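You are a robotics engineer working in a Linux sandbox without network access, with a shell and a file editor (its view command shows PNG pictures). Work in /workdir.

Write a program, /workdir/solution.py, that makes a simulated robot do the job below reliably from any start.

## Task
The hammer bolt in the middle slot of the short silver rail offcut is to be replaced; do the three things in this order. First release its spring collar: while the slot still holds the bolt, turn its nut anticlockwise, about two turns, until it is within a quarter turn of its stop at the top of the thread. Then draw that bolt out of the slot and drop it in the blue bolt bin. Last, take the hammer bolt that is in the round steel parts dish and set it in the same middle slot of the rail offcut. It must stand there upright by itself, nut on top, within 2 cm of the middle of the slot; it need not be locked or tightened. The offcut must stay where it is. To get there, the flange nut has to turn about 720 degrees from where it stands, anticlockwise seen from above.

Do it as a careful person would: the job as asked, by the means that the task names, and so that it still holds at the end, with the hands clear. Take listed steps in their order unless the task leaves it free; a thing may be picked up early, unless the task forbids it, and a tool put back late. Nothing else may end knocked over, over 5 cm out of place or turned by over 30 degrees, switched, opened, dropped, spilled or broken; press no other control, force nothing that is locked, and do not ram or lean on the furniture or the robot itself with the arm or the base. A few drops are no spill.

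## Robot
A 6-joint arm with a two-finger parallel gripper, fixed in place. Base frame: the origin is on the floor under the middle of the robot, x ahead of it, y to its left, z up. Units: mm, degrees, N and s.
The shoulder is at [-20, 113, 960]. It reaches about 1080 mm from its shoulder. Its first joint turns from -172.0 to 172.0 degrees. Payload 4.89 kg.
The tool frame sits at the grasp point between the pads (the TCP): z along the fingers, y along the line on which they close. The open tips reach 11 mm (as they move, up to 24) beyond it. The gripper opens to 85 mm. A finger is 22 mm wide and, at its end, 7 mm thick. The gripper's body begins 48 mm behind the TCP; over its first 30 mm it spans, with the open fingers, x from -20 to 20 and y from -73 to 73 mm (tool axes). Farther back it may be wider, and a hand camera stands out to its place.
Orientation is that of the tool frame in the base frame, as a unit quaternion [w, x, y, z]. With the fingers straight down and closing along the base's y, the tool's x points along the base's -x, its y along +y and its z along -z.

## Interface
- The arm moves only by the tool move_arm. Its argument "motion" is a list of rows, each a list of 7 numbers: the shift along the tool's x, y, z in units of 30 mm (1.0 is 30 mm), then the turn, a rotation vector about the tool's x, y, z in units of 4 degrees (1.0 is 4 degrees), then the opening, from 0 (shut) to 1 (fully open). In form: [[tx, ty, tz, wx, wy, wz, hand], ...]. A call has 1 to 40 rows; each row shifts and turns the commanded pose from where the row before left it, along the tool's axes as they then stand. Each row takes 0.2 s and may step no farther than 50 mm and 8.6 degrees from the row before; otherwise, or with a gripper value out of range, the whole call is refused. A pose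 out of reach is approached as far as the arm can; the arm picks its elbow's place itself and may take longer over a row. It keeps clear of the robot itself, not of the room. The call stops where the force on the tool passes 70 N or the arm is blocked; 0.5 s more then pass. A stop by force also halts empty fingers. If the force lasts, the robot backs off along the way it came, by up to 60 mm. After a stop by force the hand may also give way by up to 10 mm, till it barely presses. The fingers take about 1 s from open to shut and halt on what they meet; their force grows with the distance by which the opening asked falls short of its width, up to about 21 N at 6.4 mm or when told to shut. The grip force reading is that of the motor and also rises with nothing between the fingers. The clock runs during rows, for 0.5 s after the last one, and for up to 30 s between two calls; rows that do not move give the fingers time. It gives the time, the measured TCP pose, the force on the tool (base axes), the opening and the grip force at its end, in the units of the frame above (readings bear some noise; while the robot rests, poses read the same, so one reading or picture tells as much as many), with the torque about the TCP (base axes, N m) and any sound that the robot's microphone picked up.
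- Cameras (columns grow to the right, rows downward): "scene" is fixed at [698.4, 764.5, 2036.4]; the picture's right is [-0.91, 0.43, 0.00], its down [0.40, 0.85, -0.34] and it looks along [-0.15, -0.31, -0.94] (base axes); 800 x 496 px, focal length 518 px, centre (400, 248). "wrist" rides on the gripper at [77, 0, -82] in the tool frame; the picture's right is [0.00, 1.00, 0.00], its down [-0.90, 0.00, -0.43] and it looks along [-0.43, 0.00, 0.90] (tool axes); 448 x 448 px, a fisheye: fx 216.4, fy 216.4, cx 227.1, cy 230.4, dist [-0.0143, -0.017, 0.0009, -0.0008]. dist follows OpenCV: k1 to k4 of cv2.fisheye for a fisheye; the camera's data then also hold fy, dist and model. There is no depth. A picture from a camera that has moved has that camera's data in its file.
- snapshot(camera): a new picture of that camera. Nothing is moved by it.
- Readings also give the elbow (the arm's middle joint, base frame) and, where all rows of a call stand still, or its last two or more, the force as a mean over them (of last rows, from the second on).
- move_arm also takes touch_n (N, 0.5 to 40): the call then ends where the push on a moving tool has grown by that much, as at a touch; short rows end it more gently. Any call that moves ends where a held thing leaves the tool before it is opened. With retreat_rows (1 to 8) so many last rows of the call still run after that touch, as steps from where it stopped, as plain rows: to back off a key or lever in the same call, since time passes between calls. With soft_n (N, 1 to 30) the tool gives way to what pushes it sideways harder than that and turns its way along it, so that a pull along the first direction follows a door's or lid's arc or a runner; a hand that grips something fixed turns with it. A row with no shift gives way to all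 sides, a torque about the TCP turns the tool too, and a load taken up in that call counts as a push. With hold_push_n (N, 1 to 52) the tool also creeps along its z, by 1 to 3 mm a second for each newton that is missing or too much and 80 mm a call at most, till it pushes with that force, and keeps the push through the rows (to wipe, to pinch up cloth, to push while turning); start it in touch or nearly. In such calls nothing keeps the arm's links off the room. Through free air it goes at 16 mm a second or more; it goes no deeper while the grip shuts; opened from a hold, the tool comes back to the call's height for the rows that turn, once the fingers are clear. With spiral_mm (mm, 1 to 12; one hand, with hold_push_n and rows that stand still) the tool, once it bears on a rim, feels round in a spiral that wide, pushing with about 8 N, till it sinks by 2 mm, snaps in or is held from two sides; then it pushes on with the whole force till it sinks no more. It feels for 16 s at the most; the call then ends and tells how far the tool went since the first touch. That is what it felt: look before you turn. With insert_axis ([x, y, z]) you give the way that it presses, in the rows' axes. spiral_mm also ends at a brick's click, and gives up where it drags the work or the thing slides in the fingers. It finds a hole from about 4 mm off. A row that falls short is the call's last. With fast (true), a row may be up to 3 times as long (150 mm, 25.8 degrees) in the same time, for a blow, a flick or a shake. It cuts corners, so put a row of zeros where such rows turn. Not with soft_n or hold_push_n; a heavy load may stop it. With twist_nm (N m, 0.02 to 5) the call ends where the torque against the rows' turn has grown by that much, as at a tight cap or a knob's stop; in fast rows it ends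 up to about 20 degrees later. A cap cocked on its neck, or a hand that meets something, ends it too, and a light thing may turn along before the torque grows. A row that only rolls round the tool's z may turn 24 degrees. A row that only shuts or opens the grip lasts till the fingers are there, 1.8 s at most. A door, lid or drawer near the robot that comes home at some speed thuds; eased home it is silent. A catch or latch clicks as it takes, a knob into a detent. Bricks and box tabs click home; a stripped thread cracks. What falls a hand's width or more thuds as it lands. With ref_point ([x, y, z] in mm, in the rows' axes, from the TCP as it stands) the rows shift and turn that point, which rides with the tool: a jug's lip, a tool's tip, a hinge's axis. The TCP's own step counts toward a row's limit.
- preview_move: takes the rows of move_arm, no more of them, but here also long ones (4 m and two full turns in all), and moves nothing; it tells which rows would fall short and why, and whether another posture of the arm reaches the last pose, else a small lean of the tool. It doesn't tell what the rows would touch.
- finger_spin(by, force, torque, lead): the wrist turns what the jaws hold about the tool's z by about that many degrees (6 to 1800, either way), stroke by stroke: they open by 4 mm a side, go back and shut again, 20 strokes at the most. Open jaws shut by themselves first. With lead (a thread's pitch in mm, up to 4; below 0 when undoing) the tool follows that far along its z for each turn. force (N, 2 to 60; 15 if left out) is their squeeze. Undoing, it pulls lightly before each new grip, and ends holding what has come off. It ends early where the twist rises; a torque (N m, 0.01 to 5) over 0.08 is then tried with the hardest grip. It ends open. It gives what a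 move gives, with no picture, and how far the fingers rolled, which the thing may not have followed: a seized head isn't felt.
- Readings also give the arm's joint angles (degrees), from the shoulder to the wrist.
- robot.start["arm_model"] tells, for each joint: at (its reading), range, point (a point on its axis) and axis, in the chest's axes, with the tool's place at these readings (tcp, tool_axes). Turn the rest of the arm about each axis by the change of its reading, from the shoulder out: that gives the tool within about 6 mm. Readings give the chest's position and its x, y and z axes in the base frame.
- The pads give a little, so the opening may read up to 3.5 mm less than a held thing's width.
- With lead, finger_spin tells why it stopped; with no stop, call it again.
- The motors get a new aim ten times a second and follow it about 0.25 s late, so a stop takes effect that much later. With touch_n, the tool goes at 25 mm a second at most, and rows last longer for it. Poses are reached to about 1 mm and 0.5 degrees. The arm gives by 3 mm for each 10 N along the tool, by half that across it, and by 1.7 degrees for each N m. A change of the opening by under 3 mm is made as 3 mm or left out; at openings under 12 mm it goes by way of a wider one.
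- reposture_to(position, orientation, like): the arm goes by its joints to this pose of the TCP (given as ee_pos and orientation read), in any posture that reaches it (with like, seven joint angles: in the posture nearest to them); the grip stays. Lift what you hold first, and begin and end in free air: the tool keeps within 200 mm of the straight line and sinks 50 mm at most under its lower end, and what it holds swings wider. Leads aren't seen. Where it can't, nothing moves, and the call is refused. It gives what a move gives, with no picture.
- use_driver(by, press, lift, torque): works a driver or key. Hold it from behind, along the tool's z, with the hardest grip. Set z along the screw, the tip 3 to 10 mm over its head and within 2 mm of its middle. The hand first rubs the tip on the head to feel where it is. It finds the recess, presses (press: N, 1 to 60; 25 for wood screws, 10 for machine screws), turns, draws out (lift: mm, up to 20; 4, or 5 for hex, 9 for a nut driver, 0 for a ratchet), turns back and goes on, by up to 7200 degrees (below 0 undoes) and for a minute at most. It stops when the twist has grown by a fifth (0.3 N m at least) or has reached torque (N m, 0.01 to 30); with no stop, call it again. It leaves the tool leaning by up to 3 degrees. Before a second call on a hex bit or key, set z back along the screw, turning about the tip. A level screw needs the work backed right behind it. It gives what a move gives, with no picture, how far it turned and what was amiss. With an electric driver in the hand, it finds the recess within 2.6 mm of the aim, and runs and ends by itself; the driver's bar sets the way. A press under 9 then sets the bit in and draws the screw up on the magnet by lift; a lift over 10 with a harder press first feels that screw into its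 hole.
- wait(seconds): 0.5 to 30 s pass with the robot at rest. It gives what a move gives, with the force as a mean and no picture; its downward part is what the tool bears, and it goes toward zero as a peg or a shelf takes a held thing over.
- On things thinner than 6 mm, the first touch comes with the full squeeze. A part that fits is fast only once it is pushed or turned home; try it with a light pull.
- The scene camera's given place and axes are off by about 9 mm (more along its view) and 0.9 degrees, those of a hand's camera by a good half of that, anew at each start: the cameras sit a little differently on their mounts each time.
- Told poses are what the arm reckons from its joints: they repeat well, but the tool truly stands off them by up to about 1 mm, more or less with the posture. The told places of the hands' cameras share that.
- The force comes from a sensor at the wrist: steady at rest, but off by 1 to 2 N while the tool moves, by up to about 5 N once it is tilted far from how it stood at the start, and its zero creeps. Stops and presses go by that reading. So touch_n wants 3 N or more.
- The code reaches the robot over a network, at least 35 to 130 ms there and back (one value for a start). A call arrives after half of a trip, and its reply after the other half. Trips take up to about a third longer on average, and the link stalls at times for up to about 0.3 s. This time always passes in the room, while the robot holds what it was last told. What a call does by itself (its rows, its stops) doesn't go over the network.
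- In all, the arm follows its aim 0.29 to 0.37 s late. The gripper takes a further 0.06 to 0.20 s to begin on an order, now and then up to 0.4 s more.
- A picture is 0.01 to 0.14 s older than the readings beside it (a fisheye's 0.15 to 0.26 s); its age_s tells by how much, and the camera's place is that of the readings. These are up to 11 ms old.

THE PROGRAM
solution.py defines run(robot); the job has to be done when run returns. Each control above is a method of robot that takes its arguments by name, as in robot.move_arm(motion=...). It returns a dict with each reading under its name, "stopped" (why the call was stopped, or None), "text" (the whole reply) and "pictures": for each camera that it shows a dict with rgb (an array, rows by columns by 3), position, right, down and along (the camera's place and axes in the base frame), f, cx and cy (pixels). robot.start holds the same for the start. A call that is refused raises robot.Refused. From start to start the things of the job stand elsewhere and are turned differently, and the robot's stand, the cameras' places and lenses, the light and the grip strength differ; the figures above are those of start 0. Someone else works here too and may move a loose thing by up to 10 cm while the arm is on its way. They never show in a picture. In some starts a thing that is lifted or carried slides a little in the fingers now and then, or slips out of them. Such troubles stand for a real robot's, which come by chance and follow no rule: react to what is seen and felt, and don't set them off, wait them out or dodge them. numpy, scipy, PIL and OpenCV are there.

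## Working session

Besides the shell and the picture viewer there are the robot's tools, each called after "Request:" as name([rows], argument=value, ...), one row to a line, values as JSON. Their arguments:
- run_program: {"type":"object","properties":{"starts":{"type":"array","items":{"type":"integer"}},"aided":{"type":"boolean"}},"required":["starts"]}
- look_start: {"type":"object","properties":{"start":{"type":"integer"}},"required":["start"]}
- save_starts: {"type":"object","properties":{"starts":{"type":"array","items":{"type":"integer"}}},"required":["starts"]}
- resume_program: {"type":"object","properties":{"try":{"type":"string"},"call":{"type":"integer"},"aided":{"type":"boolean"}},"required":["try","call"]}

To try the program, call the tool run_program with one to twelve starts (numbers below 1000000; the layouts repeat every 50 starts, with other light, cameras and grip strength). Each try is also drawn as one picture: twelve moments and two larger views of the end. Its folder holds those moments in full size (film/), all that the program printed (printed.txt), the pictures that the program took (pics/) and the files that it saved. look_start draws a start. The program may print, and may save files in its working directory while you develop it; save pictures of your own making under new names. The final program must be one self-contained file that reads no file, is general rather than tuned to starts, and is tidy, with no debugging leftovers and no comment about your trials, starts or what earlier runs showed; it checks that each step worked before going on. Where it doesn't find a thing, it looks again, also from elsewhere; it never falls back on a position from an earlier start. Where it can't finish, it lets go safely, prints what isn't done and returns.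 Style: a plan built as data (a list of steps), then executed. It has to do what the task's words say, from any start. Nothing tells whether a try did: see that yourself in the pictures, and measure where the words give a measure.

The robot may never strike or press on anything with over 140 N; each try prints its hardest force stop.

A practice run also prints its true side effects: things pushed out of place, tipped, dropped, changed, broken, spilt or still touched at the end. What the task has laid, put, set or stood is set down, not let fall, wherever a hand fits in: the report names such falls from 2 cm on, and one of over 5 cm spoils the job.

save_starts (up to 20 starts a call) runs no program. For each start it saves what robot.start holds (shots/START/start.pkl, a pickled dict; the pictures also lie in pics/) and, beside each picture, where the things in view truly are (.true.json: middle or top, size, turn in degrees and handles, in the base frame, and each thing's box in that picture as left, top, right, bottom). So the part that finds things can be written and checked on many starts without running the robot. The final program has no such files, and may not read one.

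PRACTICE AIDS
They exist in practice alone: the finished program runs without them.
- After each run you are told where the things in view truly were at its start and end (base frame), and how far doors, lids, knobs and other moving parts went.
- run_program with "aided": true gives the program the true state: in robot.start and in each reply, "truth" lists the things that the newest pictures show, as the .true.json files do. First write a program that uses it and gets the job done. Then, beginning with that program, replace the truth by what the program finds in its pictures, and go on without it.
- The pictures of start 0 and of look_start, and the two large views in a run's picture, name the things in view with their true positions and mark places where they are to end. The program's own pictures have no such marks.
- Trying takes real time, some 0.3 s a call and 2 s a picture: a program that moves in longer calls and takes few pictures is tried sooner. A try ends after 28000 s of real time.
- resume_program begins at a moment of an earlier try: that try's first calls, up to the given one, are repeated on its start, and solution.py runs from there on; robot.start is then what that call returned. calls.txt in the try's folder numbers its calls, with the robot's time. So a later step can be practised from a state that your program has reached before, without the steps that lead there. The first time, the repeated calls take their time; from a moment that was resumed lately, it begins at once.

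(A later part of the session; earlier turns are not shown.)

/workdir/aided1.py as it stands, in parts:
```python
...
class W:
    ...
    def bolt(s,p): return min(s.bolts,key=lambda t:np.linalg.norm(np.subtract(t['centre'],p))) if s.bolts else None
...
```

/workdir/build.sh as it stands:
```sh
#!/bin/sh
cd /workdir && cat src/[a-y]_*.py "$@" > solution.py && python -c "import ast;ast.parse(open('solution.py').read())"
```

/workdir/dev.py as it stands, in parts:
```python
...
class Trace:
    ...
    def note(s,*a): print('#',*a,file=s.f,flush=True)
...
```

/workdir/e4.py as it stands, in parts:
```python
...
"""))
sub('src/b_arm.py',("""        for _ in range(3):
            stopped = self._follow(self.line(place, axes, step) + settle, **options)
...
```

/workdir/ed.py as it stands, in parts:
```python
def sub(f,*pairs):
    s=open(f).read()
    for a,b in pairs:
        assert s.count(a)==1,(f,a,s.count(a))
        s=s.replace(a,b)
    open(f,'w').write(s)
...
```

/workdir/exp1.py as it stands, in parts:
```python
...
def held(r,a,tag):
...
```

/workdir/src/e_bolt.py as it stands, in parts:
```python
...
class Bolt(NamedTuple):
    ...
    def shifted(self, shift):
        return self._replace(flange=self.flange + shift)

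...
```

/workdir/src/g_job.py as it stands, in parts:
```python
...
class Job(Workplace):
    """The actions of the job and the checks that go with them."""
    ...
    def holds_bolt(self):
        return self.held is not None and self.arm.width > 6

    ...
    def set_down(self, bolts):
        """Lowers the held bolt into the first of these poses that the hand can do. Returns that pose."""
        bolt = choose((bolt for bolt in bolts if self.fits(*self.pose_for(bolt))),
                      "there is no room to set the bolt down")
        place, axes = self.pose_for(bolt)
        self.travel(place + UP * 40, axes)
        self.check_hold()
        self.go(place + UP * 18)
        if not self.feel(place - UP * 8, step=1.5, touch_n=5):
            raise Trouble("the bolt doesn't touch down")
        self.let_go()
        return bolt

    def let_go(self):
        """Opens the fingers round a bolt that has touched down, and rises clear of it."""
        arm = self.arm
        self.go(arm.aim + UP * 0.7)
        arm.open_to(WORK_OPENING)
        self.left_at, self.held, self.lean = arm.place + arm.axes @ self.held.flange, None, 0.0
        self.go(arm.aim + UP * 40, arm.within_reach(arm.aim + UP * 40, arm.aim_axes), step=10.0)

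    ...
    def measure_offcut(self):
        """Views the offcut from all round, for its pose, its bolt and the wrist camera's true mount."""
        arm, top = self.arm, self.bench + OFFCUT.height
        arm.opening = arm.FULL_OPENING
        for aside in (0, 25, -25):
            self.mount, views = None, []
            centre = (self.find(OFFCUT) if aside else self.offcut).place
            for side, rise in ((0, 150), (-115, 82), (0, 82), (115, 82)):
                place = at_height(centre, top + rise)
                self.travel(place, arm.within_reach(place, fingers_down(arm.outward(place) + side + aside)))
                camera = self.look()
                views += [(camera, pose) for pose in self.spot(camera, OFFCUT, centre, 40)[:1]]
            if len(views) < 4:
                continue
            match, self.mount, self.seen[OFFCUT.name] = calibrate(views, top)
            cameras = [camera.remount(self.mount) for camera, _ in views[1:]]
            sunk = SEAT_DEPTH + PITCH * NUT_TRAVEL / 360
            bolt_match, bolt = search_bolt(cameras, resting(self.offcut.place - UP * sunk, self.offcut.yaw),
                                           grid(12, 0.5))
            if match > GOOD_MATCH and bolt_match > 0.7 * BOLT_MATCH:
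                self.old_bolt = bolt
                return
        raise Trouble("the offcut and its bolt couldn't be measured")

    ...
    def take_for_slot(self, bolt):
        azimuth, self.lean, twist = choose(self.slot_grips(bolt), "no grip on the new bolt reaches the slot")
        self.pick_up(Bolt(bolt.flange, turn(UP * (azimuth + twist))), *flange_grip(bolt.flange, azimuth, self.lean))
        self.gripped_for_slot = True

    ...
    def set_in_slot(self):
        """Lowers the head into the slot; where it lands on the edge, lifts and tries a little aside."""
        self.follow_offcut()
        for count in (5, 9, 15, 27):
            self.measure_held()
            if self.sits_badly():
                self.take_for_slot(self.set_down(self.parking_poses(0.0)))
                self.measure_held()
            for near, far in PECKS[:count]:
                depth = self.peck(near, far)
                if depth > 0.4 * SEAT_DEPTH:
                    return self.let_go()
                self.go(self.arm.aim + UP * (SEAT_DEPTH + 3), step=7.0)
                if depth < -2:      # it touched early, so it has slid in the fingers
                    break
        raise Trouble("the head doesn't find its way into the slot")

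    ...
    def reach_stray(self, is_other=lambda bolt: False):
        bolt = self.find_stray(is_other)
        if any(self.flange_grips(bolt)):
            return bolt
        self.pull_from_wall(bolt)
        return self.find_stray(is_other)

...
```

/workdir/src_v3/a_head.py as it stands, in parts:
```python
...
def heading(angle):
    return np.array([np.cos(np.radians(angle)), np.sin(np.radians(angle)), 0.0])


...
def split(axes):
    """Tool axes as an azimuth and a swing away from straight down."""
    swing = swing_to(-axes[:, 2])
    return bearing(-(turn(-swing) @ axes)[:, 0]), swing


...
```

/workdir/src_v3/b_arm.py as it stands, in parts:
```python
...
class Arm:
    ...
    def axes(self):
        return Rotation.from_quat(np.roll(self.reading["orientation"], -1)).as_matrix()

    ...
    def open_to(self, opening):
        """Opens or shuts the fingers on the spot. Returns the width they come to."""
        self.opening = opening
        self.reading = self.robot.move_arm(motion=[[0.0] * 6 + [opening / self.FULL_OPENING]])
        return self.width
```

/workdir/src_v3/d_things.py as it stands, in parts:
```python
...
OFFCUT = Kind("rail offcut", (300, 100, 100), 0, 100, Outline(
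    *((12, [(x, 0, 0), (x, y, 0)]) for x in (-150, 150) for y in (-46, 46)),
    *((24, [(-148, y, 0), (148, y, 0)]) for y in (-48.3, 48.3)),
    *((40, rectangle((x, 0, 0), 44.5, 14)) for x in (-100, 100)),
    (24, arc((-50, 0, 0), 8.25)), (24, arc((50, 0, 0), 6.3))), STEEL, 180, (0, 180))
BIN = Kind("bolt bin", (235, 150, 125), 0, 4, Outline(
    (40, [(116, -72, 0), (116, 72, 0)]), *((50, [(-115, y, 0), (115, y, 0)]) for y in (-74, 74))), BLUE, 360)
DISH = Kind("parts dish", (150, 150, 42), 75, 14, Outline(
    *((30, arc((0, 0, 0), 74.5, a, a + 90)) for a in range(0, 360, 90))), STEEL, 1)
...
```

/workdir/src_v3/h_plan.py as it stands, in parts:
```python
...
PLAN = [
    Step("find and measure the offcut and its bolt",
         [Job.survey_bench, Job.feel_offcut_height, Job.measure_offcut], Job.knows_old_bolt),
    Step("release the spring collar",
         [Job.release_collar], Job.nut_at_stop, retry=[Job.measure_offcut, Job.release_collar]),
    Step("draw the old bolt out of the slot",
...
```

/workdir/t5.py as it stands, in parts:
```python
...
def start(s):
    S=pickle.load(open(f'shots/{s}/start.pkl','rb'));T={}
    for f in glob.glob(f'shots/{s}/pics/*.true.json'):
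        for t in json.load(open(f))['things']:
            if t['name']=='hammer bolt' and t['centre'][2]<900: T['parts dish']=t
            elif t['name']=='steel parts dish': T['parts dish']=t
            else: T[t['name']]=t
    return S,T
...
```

Request:
run_program(starts=[29,33,34], aided=true)

```text
start 29: the program ran to its end; ended at 406 s after 156 calls; force stops 0; side effects: none; picture: runs/024_start29/film.png
truly, at the start (base frame, mm): flange nut middle [842.0, 65.0, 975.0], turned to 720.0 degrees (shut 0.0, open 3703.0); bolt bin middle [559.0, -570.0, 912.0], turned 178.0 degrees; rail offcut middle [842.0, 65.0, 900.0], turned 137.0 degrees; flange nut middle [490.0, -70.0, 904.0], turned to 0.0 degrees (shut 0.0, open 3703.0)
truly, at the end (base frame, mm): flange nut middle [519.0, -622.0, 866.0], turned to 0.0 degrees (shut 0.0, open 3703.0); hammer bolt middle [525.0, -610.0, 869.0], turned 174.0 degrees; bolt bin middle [559.0, -570.0, 912.0], turned 178.0 degrees; hammer bolt middle [842.0, 65.0, 965.0], turned -44.0 degrees; rail offcut middle [842.0, 65.0, 900.0], turned 137.0 degrees; flange nut middle [842.0, 65.0, 979.0], turned to 0.0 degrees (shut 0.0, open 3703.0); sprung washer middle [842.0, 65.0, 953.0], slid to -0.0 (shut 0.0, open 18.0); slotted rail middle [1100.0, 58.0, 900.0], turned -90.0 degrees
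truly, parts that move: flange nut turns from 0 (shut) to 3703 (open) degrees: 720 at the start, 720 to 720 on the way, 720 at the end; flange nut turns from 0 (shut) to 3703 (open) degrees: 0 at the start, 0 to 0 on the way, -0 at the end; sprung washer slides from 0 (shut) to 18 (open) mm: -0 at the start, -0 to -0 on the way, -0 at the end; flange nut turns from 0 (shut) to 3703 (open) degrees: 720 at the start, 624.3 to 720 on the way, 624.3 at the end; flange nut turns from 0 (shut) to 3703 (open) degrees: 624.3 at the start, 624.3 to 624.3 on the way, 624.3 at the end; flange nut turns from 0 (shut) to 3703 (open) degrees: 505.5 at the start, 385.9 to 505.5 on the way, 385.9 at the end; flange nut turns from 0 (shut) to 3703 (open) degrees: 266.5 at the start, 145.8 to 266.5 on the way, 145.8 at the end; flange nut turns from 0 (shut) to 3703 (open) degrees: 26.4 at the start, 0 to 26.4 on the way, 0 at the end
Trouble: the bolt slipped out of the fingers.
Trouble: the bolt slipped out of the fingers.
The bolt is replaced.
turned 725 [z10 tw3 L20] -0.6 -0.8 10.1 calls 156 t 405.6

start 33: the program ran to its end; ended at 598 s after 216 calls; force stops 0; side effects: none; picture: runs/024_start33/film.png
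truly, at the start (base frame, mm): flange nut middle [284.0, 692.0, 975.0], turned to 720.0 degrees (shut 0.0, open 3703.0); hammer bolt middle [284.0, 692.0, 965.0], turned 76.0 degrees; bolt bin middle [881.0, 384.0, 912.0], turned 82.0 degrees; rail offcut middle [284.0, 692.0, 900.0], turned 76.0 degrees
truly, at the end (base frame, mm): flange nut middle [805.0, 444.0, 866.0], turned to -0.0 degrees (shut 0.0, open 3703.0); hammer bolt middle [812.0, 433.0, 869.0], turned 30.0 degrees; bolt bin middle [881.0, 384.0, 912.0], turned 82.0 degrees; hammer bolt middle [284.0, 689.0, 965.0], turned -103.0 degrees; rail offcut middle [284.0, 692.0, 900.0], turned 76.0 degrees; flange nut middle [284.0, 689.0, 979.0], turned to 0.1 degrees (shut 0.0, open 3703.0); sprung washer middle [284.0, 689.0, 953.0], slid to -0.0 (shut 0.0, open 18.0); slotted rail middle [291.0, 1000.0, 900.0], turned 0.0 degrees; steel parts dish middle [420.0, 390.0, 871.0], turned 0.0 degrees
truly, parts that move: flange nut turns from 0 (shut) to 3703 (open) degrees: 720 at the start, 0 to 720 on the way, -0 at the end; flange nut turns from 0 (shut) to 3703 (open) degrees: 720 at the start, 720 to 720 on the way, 720 at the end; sprung washer slides from 0 (shut) to 18 (open) mm: -0 at the start, -0 to -0 on the way, -0 at the end; flange nut turns from 0 (shut) to 3703 (open) degrees: 0 at the start, 0 to 0 on the way, -0 at the end; flange nut turns from 0 (shut) to 3703 (open) degrees: 720 at the start, 618.3 to 720 on the way, 618.3 at the end; flange nut turns from 0 (shut) to 3703 (open) degrees: 498.3 at the start, 378.3 to 498.3 on the way, 378.3 at the end; flange nut turns from 0 (shut) to 3703 (open) degrees: 258.2 at the start, 138.4 to 258.2 on the way, 138.4 at the end; flange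 nut turns from 0 (shut) to 3703 (open) degrees: 18.7 at the start, 0 to 18.7 on the way, 0 at the end
Trouble: the bolt slipped out of the fingers.
Trouble: the bolt slipped out of the fingers.
The bolt is replaced.
turned 725 [z14 tw0 L20] 1.2 0.9 1.1 11.8 calls 216 t 598.1

start 34: the program ran to its end; ended at 395 s after 157 calls; force stops 0; side effects: none; picture: runs/024_start34/film.png
truly, at the start (base frame, mm): flange nut middle [277.0, 555.0, 975.0], turned to 720.0 degrees (shut 0.0, open 3703.0); hammer bolt middle [277.0, 555.0, 965.0], turned 80.0 degrees; bolt bin middle [761.0, 480.0, 912.0], turned 79.0 degrees; rail offcut middle [277.0, 555.0, 900.0], turned 80.0 degrees; sprung washer middle [277.0, 555.0, 953.0], slid to -0.0 (shut 0.0, open 18.0)
truly, at the end (base frame, mm): flange nut middle [741.0, 483.0, 894.0], turned to 0.0 degrees (shut 0.0, open 3703.0); hammer bolt middle [741.0, 483.0, 880.0], turned 53.0 degrees; bolt bin middle [761.0, 480.0, 913.0], turned 79.0 degrees; hammer bolt middle [277.0, 553.0, 965.0], turned 79.0 degrees; rail offcut middle [277.0, 555.0, 900.0], turned 80.0 degrees; flange nut middle [277.0, 553.0, 979.0], turned to 0.0 degrees (shut 0.0, open 3703.0); sprung washer middle [277.0, 553.0, 953.0], slid to -0.0 (shut 0.0, open 18.0); steel parts dish middle [470.0, 440.0, 871.0], turned 0.0 degrees
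truly, parts that move: flange nut turns from 0 (shut) to 3703 (open) degrees: 720 at the start, 720 to 720 on the way, 720 at the end; sprung washer slides from 0 (shut) to 18 (open) mm: -0 at the start, -0 to -0 on the way, -0 at the end; flange nut turns from 0 (shut) to 3703 (open) degrees: 720 at the start, 720 to 720 on the way, 720 at the end; flange nut turns from 0 (shut) to 3703 (open) degrees: 0 at the start, 0 to 0 on the way, 0 at the end; flange nut turns from 0 (shut) to 3703 (open) degrees: 626.4 at the start, 626.4 to 626.4 on the way, 626.4 at the end; flange nut turns from 0 (shut) to 3703 (open) degrees: 626.4 at the start, 626.4 to 626.4 on the way, 626.4 at the end; flange nut turns from 0 (shut) to 3703 (open) degrees: 507.9 at the start, 507.7 to 507.9 on the way, 507.7 at the end; flange nut turns from 0 (shut) to 3703 (open) degrees: 386.9 at the start, 386.4 to 386.9 on the way, 386.4 at the end
Trouble: the bolt slipped out of the fingers.
Trouble: the bolt slipped out of the fingers.
The bolt is replaced.
turned 725 [z12 tw3 L20] 0.4 0.6 11.2 calls 157 t 394.6
```

```bash
cd /workdir; cp -r src src_v3; cat > shove.py <<'E'


def prepare(r,J):
    # test rig only: shifts what the program believes, as if a thing had been moved after the last look
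    rng=np.random.default_rng(int(abs(r.start['ee_pos'][0]*10+r.start['ee_pos'][1]*10)))
    todo=set('offcut bin dish grip'.split())
    def due(k):
        if k in todo:
            todo.remove(k);d=heading(rng.uniform(0,360))*rng.uniform(15,100);r.note('SHOVED',k,d.round());print(k,d.round()[:2],end=' ');return d
    def move(j,kind,d): j.seen[kind.name]=j.seen[kind.name]._replace(place=j.seen[kind.name].place+d)
    find,inspect,badly,knows=Job.find,Job.inspect,Job.sits_badly,PLAN[0].check
    def k2(j):
        d=due('offcut')
        if d is not None: move(j,OFFCUT,d);j.old_bolt=j.old_bolt.shifted(d)
        return knows(j)
    PLAN[0]=PLAN[0]._replace(check=k2)
    def f2(j,kind):
        p=find(j,kind);d=due('bin') if kind is BIN else None
        if d is not None: move(j,BIN,d)
        return j.seen[kind.name]
    def i2(j,g,rad):
        b=inspect(j,g,rad);d=due('dish') if rad==45 else None
        if d is not None: move(j,DISH,d);b=b.shifted(d)
        return b
    Job.find,Job.inspect,Job.sits_badly=f2,i2,lambda j:due('grip') is not None or badly(j)
E
./build.sh dev.py shove.py
```

```text
(no output)
```

Request:
run_program(starts=[35,37,38], aided=true)

```text
start 35: the program ran to its end; ended at 427 s after 177 calls; force stops 0; side effects: none; picture: runs/025_start35/film.png
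truly, at the start (base frame, mm): flange nut middle [191.0, 704.0, 975.0], turned to 720.0 degrees (shut 0.0, open 3703.0); hammer bolt middle [191.0, 704.0, 965.0], turned 43.0 degrees; bolt bin middle [816.0, 399.0, 912.0], turned -40.0 degrees; rail offcut middle [191.0, 704.0, 900.0], turned 43.0 degrees; sprung washer middle [191.0, 704.0, 953.0], slid to -0.0 (shut 0.0, open 18.0)
truly, at the end (base frame, mm): flange nut middle [806.0, 392.0, 894.0], turned to 0.0 degrees (shut 0.0, open 3703.0); bolt bin middle [814.0, 401.0, 912.0], turned -40.0 degrees; hammer bolt middle [190.0, 704.0, 965.0], turned -137.0 degrees; rail offcut middle [191.0, 704.0, 900.0], turned 43.0 degrees; flange nut middle [190.0, 704.0, 979.0], turned to 0.0 degrees (shut 0.0, open 3703.0); sprung washer middle [190.0, 704.0, 953.0], slid to -0.0 (shut 0.0, open 18.0); slotted rail middle [291.0, 1000.0, 900.0], turned 0.0 degrees; angle connector middle [23.0, 1016.0, 916.0], turned 0.0 degrees
truly, parts that move: flange nut turns from 0 (shut) to 3703 (open) degrees: 720 at the start, 0 to 720 on the way, 0 at the end; sprung washer slides from 0 (shut) to 18 (open) mm: -0 at the start, -0 to -0 on the way, -0 at the end; flange nut turns from 0 (shut) to 3703 (open) degrees: 720 at the start, 720 to 720 on the way, 720 at the end; flange nut turns from 0 (shut) to 3703 (open) degrees: 0 at the start, 0 to 0 on the way, 0 at the end; flange nut turns from 0 (shut) to 3703 (open) degrees: 720 at the start, 720 to 720 on the way, 720 at the end; flange nut turns from 0 (shut) to 3703 (open) degrees: 637 at the start, 637 to 637 on the way, 637 at the end; flange nut turns from 0 (shut) to 3703 (open) degrees: 637 at the start, 516.8 to 637 on the way, 516.8 at the end; flange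 nut turns from 0 (shut) to 3703 (open) degrees: 516.9 at the start, 516.2 to 516.9 on the way, 516.2 at the end
offcut [ 8. 52.] Trouble: the fingers missed the nut.
bin [-34.   1.] Trouble: the hand met something on its way down.
dish [83. 13.] Trouble: the fingers missed the bolt's flange.
grip [-64. -56.] The bolt is replaced.
turned 726 [z12 tw-2 L20] [z11 tw1 L20] 1.6 0.9 0.8 0.9 0.8 [z11 tw1 L20] 11.8 calls 177 t 427.3

start 37: the program ran to its end; ended at 359 s after 141 calls; force stops 0; side effects: none; picture: runs/025_start37/film.png
truly, at the start (base frame, mm): flange nut middle [419.0, 656.0, 975.0], turned to 720.0 degrees (shut 0.0, open 3703.0); bolt bin middle [805.0, 440.0, 912.0], turned -73.0 degrees; rail offcut middle [419.0, 656.0, 900.0], turned 4.0 degrees
truly, at the end (base frame, mm): flange nut middle [766.0, 457.0, 894.0], turned to 0.0 degrees (shut 0.0, open 3703.0); bolt bin middle [802.0, 446.0, 912.0], turned -75.0 degrees; hammer bolt middle [418.0, 655.0, 965.0], turned -176.0 degrees; rail offcut middle [419.0, 656.0, 900.0], turned 5.0 degrees; flange nut middle [418.0, 655.0, 979.0], turned to -0.0 degrees (shut 0.0, open 3703.0); sprung washer middle [418.0, 655.0, 953.0], slid to -0.0 (shut 0.0, open 18.0); steel parts dish middle [420.0, 440.0, 871.0], turned -1.0 degrees; marker pen middle [740.0, 730.0, 859.0], turned 25.0 degrees; ring spanner middle [753.0, 646.0, 854.0], turned 12.0 degrees
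truly, parts that move: flange nut turns from 0 (shut) to 3703 (open) degrees: 720 at the start, 720 to 720 on the way, 720 at the end; flange nut turns from 0 (shut) to 3703 (open) degrees: 720 at the start, 720 to 720 on the way, 720 at the end; sprung washer slides from 0 (shut) to 18 (open) mm: -0 at the start, -0 to -0 on the way, -0 at the end; flange nut turns from 0 (shut) to 3703 (open) degrees: 0 at the start, 0 to 0 on the way, 0 at the end; flange nut turns from 0 (shut) to 3703 (open) degrees: 720 at the start, 720 to 720 on the way, 720 at the end; flange nut turns from 0 (shut) to 3703 (open) degrees: 616.6 at the start, 616.6 to 616.6 on the way, 616.6 at the end; flange nut turns from 0 (shut) to 3703 (open) degrees: 616.6 at the start, 616.6 to 616.6 on the way, 616.6 at the end; flange nut turns from 0 (shut) to 3703 (open) degrees: 495.7 at the start, 377.2 to 495.7 on the way, 377.2 at the end
offcut [-10. -18.] Trouble: the hand met something on its way down.
bin [-20.  15.] dish [51. 78.] Trouble: the hand met something on its way down.
grip [27. 49.] The bolt is replaced.
turned 726 [z11 tw1 L20] [z13 tw-4 L20] 0.8 8.0 calls 141 t 359.3

start 38: the program ran to its end; ended at 397 s after 163 calls; force stops 0; side effects: none; picture: runs/025_start38/film.png
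truly, at the start (base frame, mm): flange nut middle [293.0, 767.0, 975.0], turned to 720.0 degrees (shut 0.0, open 3703.0); hammer bolt middle [293.0, 767.0, 965.0], turned 28.0 degrees; bolt bin middle [756.0, 433.0, 912.0], turned -107.0 degrees; rail offcut middle [293.0, 767.0, 900.0], turned 28.0 degrees; flange nut middle [470.0, 440.0, 904.0], turned to 0.0 degrees (shut 0.0, open 3703.0); sprung washer middle [470.0, 440.0, 878.0], slid to -0.0 (shut 0.0, open 18.0); steel parts dish middle [470.0, 440.0, 871.0], turned 0.0 degrees
truly, at the end (base frame, mm): flange nut middle [775.0, 406.0, 894.0], turned to 0.0 degrees (shut 0.0, open 3703.0); hammer bolt middle [775.0, 406.0, 880.0], turned -14.0 degrees; bolt bin middle [756.0, 433.0, 913.0], turned -107.0 degrees; hammer bolt middle [292.0, 766.0, 965.0], turned -153.0 degrees; rail offcut middle [293.0, 767.0, 900.0], turned 28.0 degrees; flange nut middle [292.0, 766.0, 979.0], turned to 0.0 degrees (shut 0.0, open 3703.0); sprung washer middle [292.0, 766.0, 953.0], slid to -0.0 (shut 0.0, open 18.0); slotted rail middle [341.0, 1050.0, 900.0], turned 0.0 degrees; angle connector middle [73.0, 1066.0, 916.0], turned 0.0 degrees
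truly, parts that move: flange nut turns from 0 (shut) to 3703 (open) degrees: 720 at the start, 720 to 720 on the way, 720 at the end; flange nut turns from 0 (shut) to 3703 (open) degrees: 0 at the start, 0 to 0 on the way, 0 at the end; sprung washer slides from 0 (shut) to 18 (open) mm: -0 at the start, -0 to -0 on the way, -0 at the end; flange nut turns from 0 (shut) to 3703 (open) degrees: 627.5 at the start, 627.5 to 627.5 on the way, 627.5 at the end; flange nut turns from 0 (shut) to 3703 (open) degrees: 507.9 at the start, 388.2 to 507.9 on the way, 388.2 at the end; flange nut turns from 0 (shut) to 3703 (open) degrees: 268.3 at the start, 148.1 to 268.3 on the way, 148.1 at the end; flange nut turns from 0 (shut) to 3703 (open) degrees: 28.3 at the start, 0 to 28.3 on the way, -0 at the end; flange nut turns from 0 (shut) to 3703 (open) degrees: -0 at the start, -0 to -0 on the way, -0 at the end
offcut [ 31. -75.] Trouble: the fingers missed the nut.
bin [ -0. -22.] dish [ 13. -20.] Trouble: the hand met something on its way down.
grip [-53.   4.] The bolt is replaced.
turned 726 [z13 tw3 L20] [z13 tw-4 L20] 1.2 1.4 1.2 1.4 12.1 calls 163 t 397.2
```

```bash
cd /workdir; ./build.sh; python - <<'E'
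import ast,re,collections
s=open('solution.py').read();t=ast.parse(s)
words=collections.Counter(re.findall(r'\w+',s))
for n in ast.walk(t):
    if isinstance(n,(ast.FunctionDef,ast.ClassDef)) and words[n.name]<2: print('unused',n.name)
    if isinstance(n,ast.Name) and isinstance(n.ctx,ast.Store) and words[n.id]<2: print('unused',n.id)
    if isinstance(n,ast.Attribute) and isinstance(n.ctx,ast.Store) and words[n.attr]<2: print('unused',n.attr)
for i,l in enumerate(s.split('\n')):
    if len(l)>118: print(i+1,len(l),l[:70])
print(len(s.split('\n')))
print([i for i,(a,b) in enumerate(zip(s.split('\n'),s.split('\n')[1:])) if b.startswith('# -----') and a])
E
sed -n '/# ---- a bolt that has slipped out/,$p' src/g_job.py; cat src/h_plan.py | tail -34
```

```text
1357
[143]
    # ---- a bolt that has slipped out

    def find_stray(self, is_other):
        """Searches where the bolt was last, then wherever the bench has changed."""
        def places():
            yield self.left_at
            yield from self.changes(self.left_at)[:6]

        for place in places():
            if self.within(BIN, place) or np.linalg.norm((place - self.arm.column)[:2]) > REACH - 150:
                continue
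            ground = at_height(place, self.surface(place))
            tipped = [resting(ground, yaw, tilt).twisted(twist) for yaw in range(0, 360, 12)
                      for tilt, twist in ((HALF_TILT, 0), (LYING_TILT, 30), (LYING_TILT, 120))]
            bolt = self.inspect([resting(ground), resting(ground - UP * SEAT_DEPTH), *tipped], 60)
            if bolt is not None and not is_other(bolt):
                self.left_at = bolt.flange
                ground = at_height(bolt.flange, self.surface(bolt.flange))
                return bolt if bolt.upright else resting(ground, bearing(bolt.axes[:, 2]), bolt.tilt)
        raise Trouble("the bolt that slipped out is nowhere to be seen")

    def pull_from_wall(self, bolt):
        """Pinches a bolt along the wall that it rests by, and slides it to where there is more room."""
        arm, opening = self.arm, 66.0
        middle = at_height(bolt.flange - 9 * bolt.axes[:, 2], bolt.flange[2])
        pinches = [flange_grip(middle, arm.outward(middle) + roll, lean, 10)
                   for roll in range(-135, 136, 5) for lean in (-18, -8, 0, 12)]
        place, axes = choose(sorted((pinch for pinch in pinches if self.fits(*pinch, opening)),
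                                    key=lambda pinch: -self.clearance(*pinch, opening)),
                             "the hand doesn't get at the bolt")
        shifts = [shift for shift in grid(70, 10)
                  if all(self.fits(place + share * shift, axes, opening) for share in (0.25, 0.5, 0.75, 1))]
        shift = max(shifts, key=lambda shift: self.room(middle + shift) - 0.2 * np.linalg.norm(shift))
        arm.opening = opening
        self.travel(place + UP * 40, axes)
        self.descend(place)
        arm.open_to(0.0)
        self.feel(place + shift + UP, step=5.0, touch_n=6)
        arm.open_to(opening)
        self.left_at = middle + arm.place - place
        self.go(arm.aim + UP * 40)

    def reach_stray(self, is_other=lambda bolt: False):
        bolt = self.find_stray(is_other)
        if any(self.flange_grips(bolt)):
            return bolt
        self.pull_from_wall(bolt)
        return self.find_stray(is_other)

    def regrip_aslant(self):
        """Lays a bolt that is held crosswise on the offcut, and takes it again from over its nut."""
        def aslant(bolt):
            place, axes = grip_pose(bolt.flange, bearing(bolt.axes[:, 2]), -LYING_TILT / 2, FINGERTIP - 9)
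            return place + 5.5 * axes[:, 0], axes

        bolt = self.set_down(bolt for bolt in self.parking_poses(LYING_TILT) if self.fits(*aslant(bolt)))
        self.pick_up(bolt, *aslant(bolt))

    def retrieve_old_bolt(self):
        if not self.holds_bolt():
            self.take(self.reach_stray(lambda bolt: bolt.upright and self.within(DISH, bolt.foot)))

    def retrieve_new_bolt(self):
        """Gets the bolt back in hand; if it can't be taken for the slot as it rests, stands it on the offcut."""
        if self.holds_new_bolt():
            return
        if not self.holds_bolt():
            bolt = self.reach_stray()
            if bolt.upright and any(self.slot_grips(bolt)):
                return self.take_for_slot(bolt)
            self.take(bolt)
        if self.held.axes[2, 2] > -0.5:
            self.regrip_aslant()
        self.set_down(self.parking_poses(0.0))
        bolt = self.reach_stray()
        if not bolt.upright:
            raise Trouble("the bolt fell over again")
        self.take_for_slot(bolt)

    # ---- getting clear

    def back_off(self):
        """After trouble: opens the fingers unless they carry a bolt, and rises."""
        arm = self.arm
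        if not self.holds_bolt():
            self.left_at = self.left_at if self.held is None else arm.place
            self.held, self.lean = None, 0.0
            arm.open_to(WORK_OPENING)
        above = at_height(arm.aim, max(arm.aim[2], self.bench + TRAVEL_HEIGHT))
        self.go(above, arm.within_reach(above, arm.aim_axes))

    def put_aside(self):
        """Sets a bolt that is still held down on the offcut's top."""
        if self.holds_bolt():
            self.set_down(self.parking_poses(0.0) + self.parking_poses(LYING_TILT))

    def clear_hand(self):
        self.hover(at_height(self.arm.aim, self.bench + 300))

    def hand_is_clear(self):
        return self.arm.place[2] > self.bench + TRAVEL_HEIGHT


]
RETRIES = 3


def attempt(job, actions, then=()):
    """Runs the actions and returns what the last one gives; after trouble, runs the others instead."""
    try:
        return [action(job) for action in actions][-1]
    except (Trouble, job.robot.Refused) as trouble:
        print(f"Trouble: {trouble}.")
        for action in then:
            attempt(job, [action])
        return None


def carry_out(job, step):
    """Returns whether the step's check bears out that it is done."""
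    for actions in [step.actions] + [step.retry or step.actions] * RETRIES:
        attempt(job, actions, then=[Job.back_off])
        if attempt(job, [step.check], then=[Job.back_off]):
            return True
    return False


def run(robot):
    job, undone = Job(robot), []
    for index, step in enumerate(PLAN):
        if not carry_out(job, step):
            attempt(job, [Job.put_aside, Job.clear_hand], then=[Job.back_off])
            if step.vital or job.holds_bolt():
                undone += PLAN[index:]
                break
            undone.append(step)
    print("Not done: " + "; ".join(step.name for step in undone) + "." if undone else "The bolt is replaced.")
```

```bash
cd /workdir; grep -rhoi "[^.]*left the tool[^.]*" runs/*/trace.txt runs/*/calls.txt runs/*/printed.txt 2>/dev/null | cut -c1-160 | sed 's/.*j6//' | sort | uniq -c | head -5; cat > e6.py <<'E'
exec(open('ed.py').read())
f='src/g_job.py'
sub(f,("return self.held is not None and self.arm.width > 6","return self.held is not None and self.arm.opening == 0 and self.arm.width > 6"),
("""        arm = self.arm
        if not self.holds_bolt():
            self.left_at =""","""        arm = self.arm
        arm.open_to(arm.opening)    # gives emptied fingers the time to shut
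        if not self.holds_bolt():
            self.left_at ="""),
("                self.old_bolt = bolt\n","                self.old_bolt, self.left_at = bolt, bolt.flange\n"),
("""                return self.take_for_slot(bolt)
""","""                self.take_for_slot(bolt)
                return
"""),
("""                    return self.let_go()
""","""                    self.let_go()
                    return
"""),
("        if self.held.axes[2, 2] > -0.5:\n","        if self.held.axes[2, 2] > -0.5:     # its stud is over 60 degrees off the line of the fingers\n"),
('''    def reach_stray(self, is_other=lambda bolt: False):
''','''    def reach_stray(self, is_other=lambda bolt: False):
        """Finds the bolt, and moves it first if the hand doesn't get at it."""
'''),
("Lays a bolt that is held crosswise on the offcut","Lays a bolt that is held on its side on the offcut"))
s=open('src/b_arm.py').read();open('src/b_arm.py','w').write('\n\n'+s)
E
python e6.py; ./build.sh; sed -n '/^class Job/,/# ---- the old bolt/p' solution.py
```

```text
      1 0 stopped in row 18: the held thing left the tool; the commanded pose is now the measured one
      1 0 stopped in row 6: the held thing left the tool; the commanded pose is now the measured one
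      1 2 stop stopped in row 6: the held thing left the tool; the commanded pose is now the measured one
      1 8 stop stopped in row 18: the held thing left the tool; the commanded pose is now the measured one
      1 stopped in row 18: the held thing left the tool; the commanded pose is now the measured one
class Job(Workplace):
    """The actions of the job and the checks that go with them."""

    def __init__(self, robot):
        super().__init__(robot)
        self.old_bolt = None
        self.turned = 0.0       # how far its nut has been turned
        self.stop_felt = False
        self.held = None        # the bolt that is carried, in the tool's axes
        self.gripped_for_slot = False
        self.left_at = None     # where the bolt being worked on was last

    @property
    def offcut(self):
        return self.seen[OFFCUT.name]

    # ---- handling a bolt

    def holds_bolt(self):
        return self.held is not None and self.arm.opening == 0 and self.arm.width > 6

    def check_hold(self):
        if not self.holds_bolt():
            raise Trouble("the bolt slipped out of the fingers")

    def descend(self, place, axes=None):
        if self.feel(place, axes, step=4.0, touch_n=6):
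            raise Trouble("the hand met something on its way down")

    def grip_flange(self, bolt, place, axes):
        """Lowers the open fingers to this pose from just above it and shuts them on the bolt's flange."""
        self.left_at = bolt.flange
        self.arm.opening = WORK_OPENING
        self.travel(place + UP * 40, axes)
        self.descend(place)
        if abs(self.arm.open_to(0.0) - FLANGE_WIDTH) > 3:
            raise Trouble("the fingers missed the bolt's flange")

    def pick_up(self, bolt, place, axes):
        """Grips a bolt and lifts it. Where it catches, tries again shifted across the slot and twisted."""
        self.grip_flange(bolt, place, axes)
        for side, twist in SHAKES:
            start = place + side * self.offcut.axes[:, 1]
            self.go(start, turn(UP * twist) @ axes)
            if not self.feel(start + UP * 28, step=3.0, touch_n=10):
                self.held, self.gripped_for_slot = bolt.in_tool_axes(place, axes), False
                self.check_hold()
                return
        raise Trouble("the bolt doesn't come free")

    def flange_grips(self, bolt):
        """The ways to grip a bolt by its flange as it rests, the most upright first."""
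        if bolt.upright:
            azimuths, under = self.arm.outward(bolt.flange) + np.array([0, 40, -40, 80, -80, 120, -120]), FREE_SHANK
        else:
            azimuths, under = bearing(bolt.axes[:, 2]) + np.array([0, 180]), 10.0
        grips = (flange_grip(bolt.flange, azimuth, lean, under)
                 for lean in sorted(range(-30, 41, 2), key=abs) for azimuth in azimuths)
        return (grip for grip in grips if self.fits(*grip))

    def take(self, bolt):
        self.pick_up(bolt, *choose(self.flange_grips(bolt), "the hand doesn't get at the bolt"))

    def pose_for(self, bolt):
        """The tool's pose that brings the held bolt into this pose."""
        axes = bolt.axes @ self.held.axes.T
        return bolt.flange - axes @ self.held.flange, axes

    def set_down(self, bolts):
        """Lowers the held bolt into the first of these poses that the hand can do. Returns that pose."""
        bolt = choose((bolt for bolt in bolts if self.fits(*self.pose_for(bolt))),
                      "there is no room to set the bolt down")
        place, axes = self.pose_for(bolt)
        self.travel(place + UP * 40, axes)
        self.check_hold()
        self.go(place + UP * 18)
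        if not self.feel(place - UP * 8, step=1.5, touch_n=5):
            raise Trouble("the bolt doesn't touch down")
        self.let_go()
        return bolt

    def let_go(self):
        """Opens the fingers round a bolt that has touched down, and rises clear of it."""
        arm = self.arm
        self.go(arm.aim + UP * 0.7)
        arm.open_to(WORK_OPENING)
        self.left_at, self.held, self.lean = arm.place + arm.axes @ self.held.flange, None, 0.0
        self.go(arm.aim + UP * 40, arm.within_reach(arm.aim + UP * 40, arm.aim_axes), step=10.0)

    def bare_spots(self):
        """Points on the offcut's top with no hole near them, the nearest to the robot first."""
        spots = [self.offcut.place + self.offcut.axes @ [x, y, 0] for x in (-75, 75) for y in (-25, 25)]
        return sorted(spots, key=lambda spot: np.linalg.norm(spot - self.arm.column))

    def parking_poses(self, tilt):
        """Poses in which a bolt can rest on the offcut's top."""
        return [resting(spot + (10 if tilt else 0) * heading(yaw), yaw, tilt) for spot in self.bare_spots()
                for yaw in self.arm.outward(spot) + np.array([110, -110, 70, -70, 0, 180])]

    # ---- getting ready

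    def survey_bench(self):
        camera = self.camera(self.robot.start, "scene", None)
        for kind in KINDS:
            for pose in self.spot(camera, kind, self.arm.column, REACH)[:1]:
                self.seen[kind.name] = pose

    def feel_offcut_height(self):
        """Touches the offcut's bare top lightly, which fixes the height of everything else."""
        arm = self.arm
        self.find(OFFCUT)
        place = at_height(self.bare_spots()[0], self.bench + OFFCUT.height + FINGERTIP + 35)
        arm.opening = 0.0
        self.travel(place)
        if not self.feel(place - UP * 65, touch_n=4):
            raise Trouble("the offcut's top wasn't felt")
        self.bench = lowest_fingertip(arm.place, arm.axes) - OFFCUT.height
        self.go(arm.aim + UP * 60)

    def measure_offcut(self):
        """Views the offcut from all round, for its pose, its bolt and the wrist camera's true mount."""
        arm, top = self.arm, self.bench + OFFCUT.height
        arm.opening = arm.FULL_OPENING
        for aside in (0, 25, -25):
            self.mount, views = None, []
            centre = (self.find(OFFCUT) if aside else self.offcut).place
            for side, rise in ((0, 150), (-115, 82), (0, 82), (115, 82)):
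                place = at_height(centre, top + rise)
                self.travel(place, arm.within_reach(place, fingers_down(arm.outward(place) + side + aside)))
                camera = self.look()
                views += [(camera, pose) for pose in self.spot(camera, OFFCUT, centre, 40)[:1]]
            if len(views) < 4:
                continue
            match, self.mount, self.seen[OFFCUT.name] = calibrate(views, top)
            cameras = [camera.remount(self.mount) for camera, _ in views[1:]]
            sunk = SEAT_DEPTH + PITCH * NUT_TRAVEL / 360
            bolt_match, bolt = search_bolt(cameras, resting(self.offcut.place - UP * sunk, self.offcut.yaw),
                                           grid(12, 0.5))
            if match > GOOD_MATCH and bolt_match > 0.7 * BOLT_MATCH:
                self.old_bolt, self.left_at = bolt, bolt.flange
                return
        raise Trouble("the offcut and its bolt couldn't be measured")

    def knows_old_bolt(self):
        return self.old_bolt is not None

    # ---- the old bolt
```

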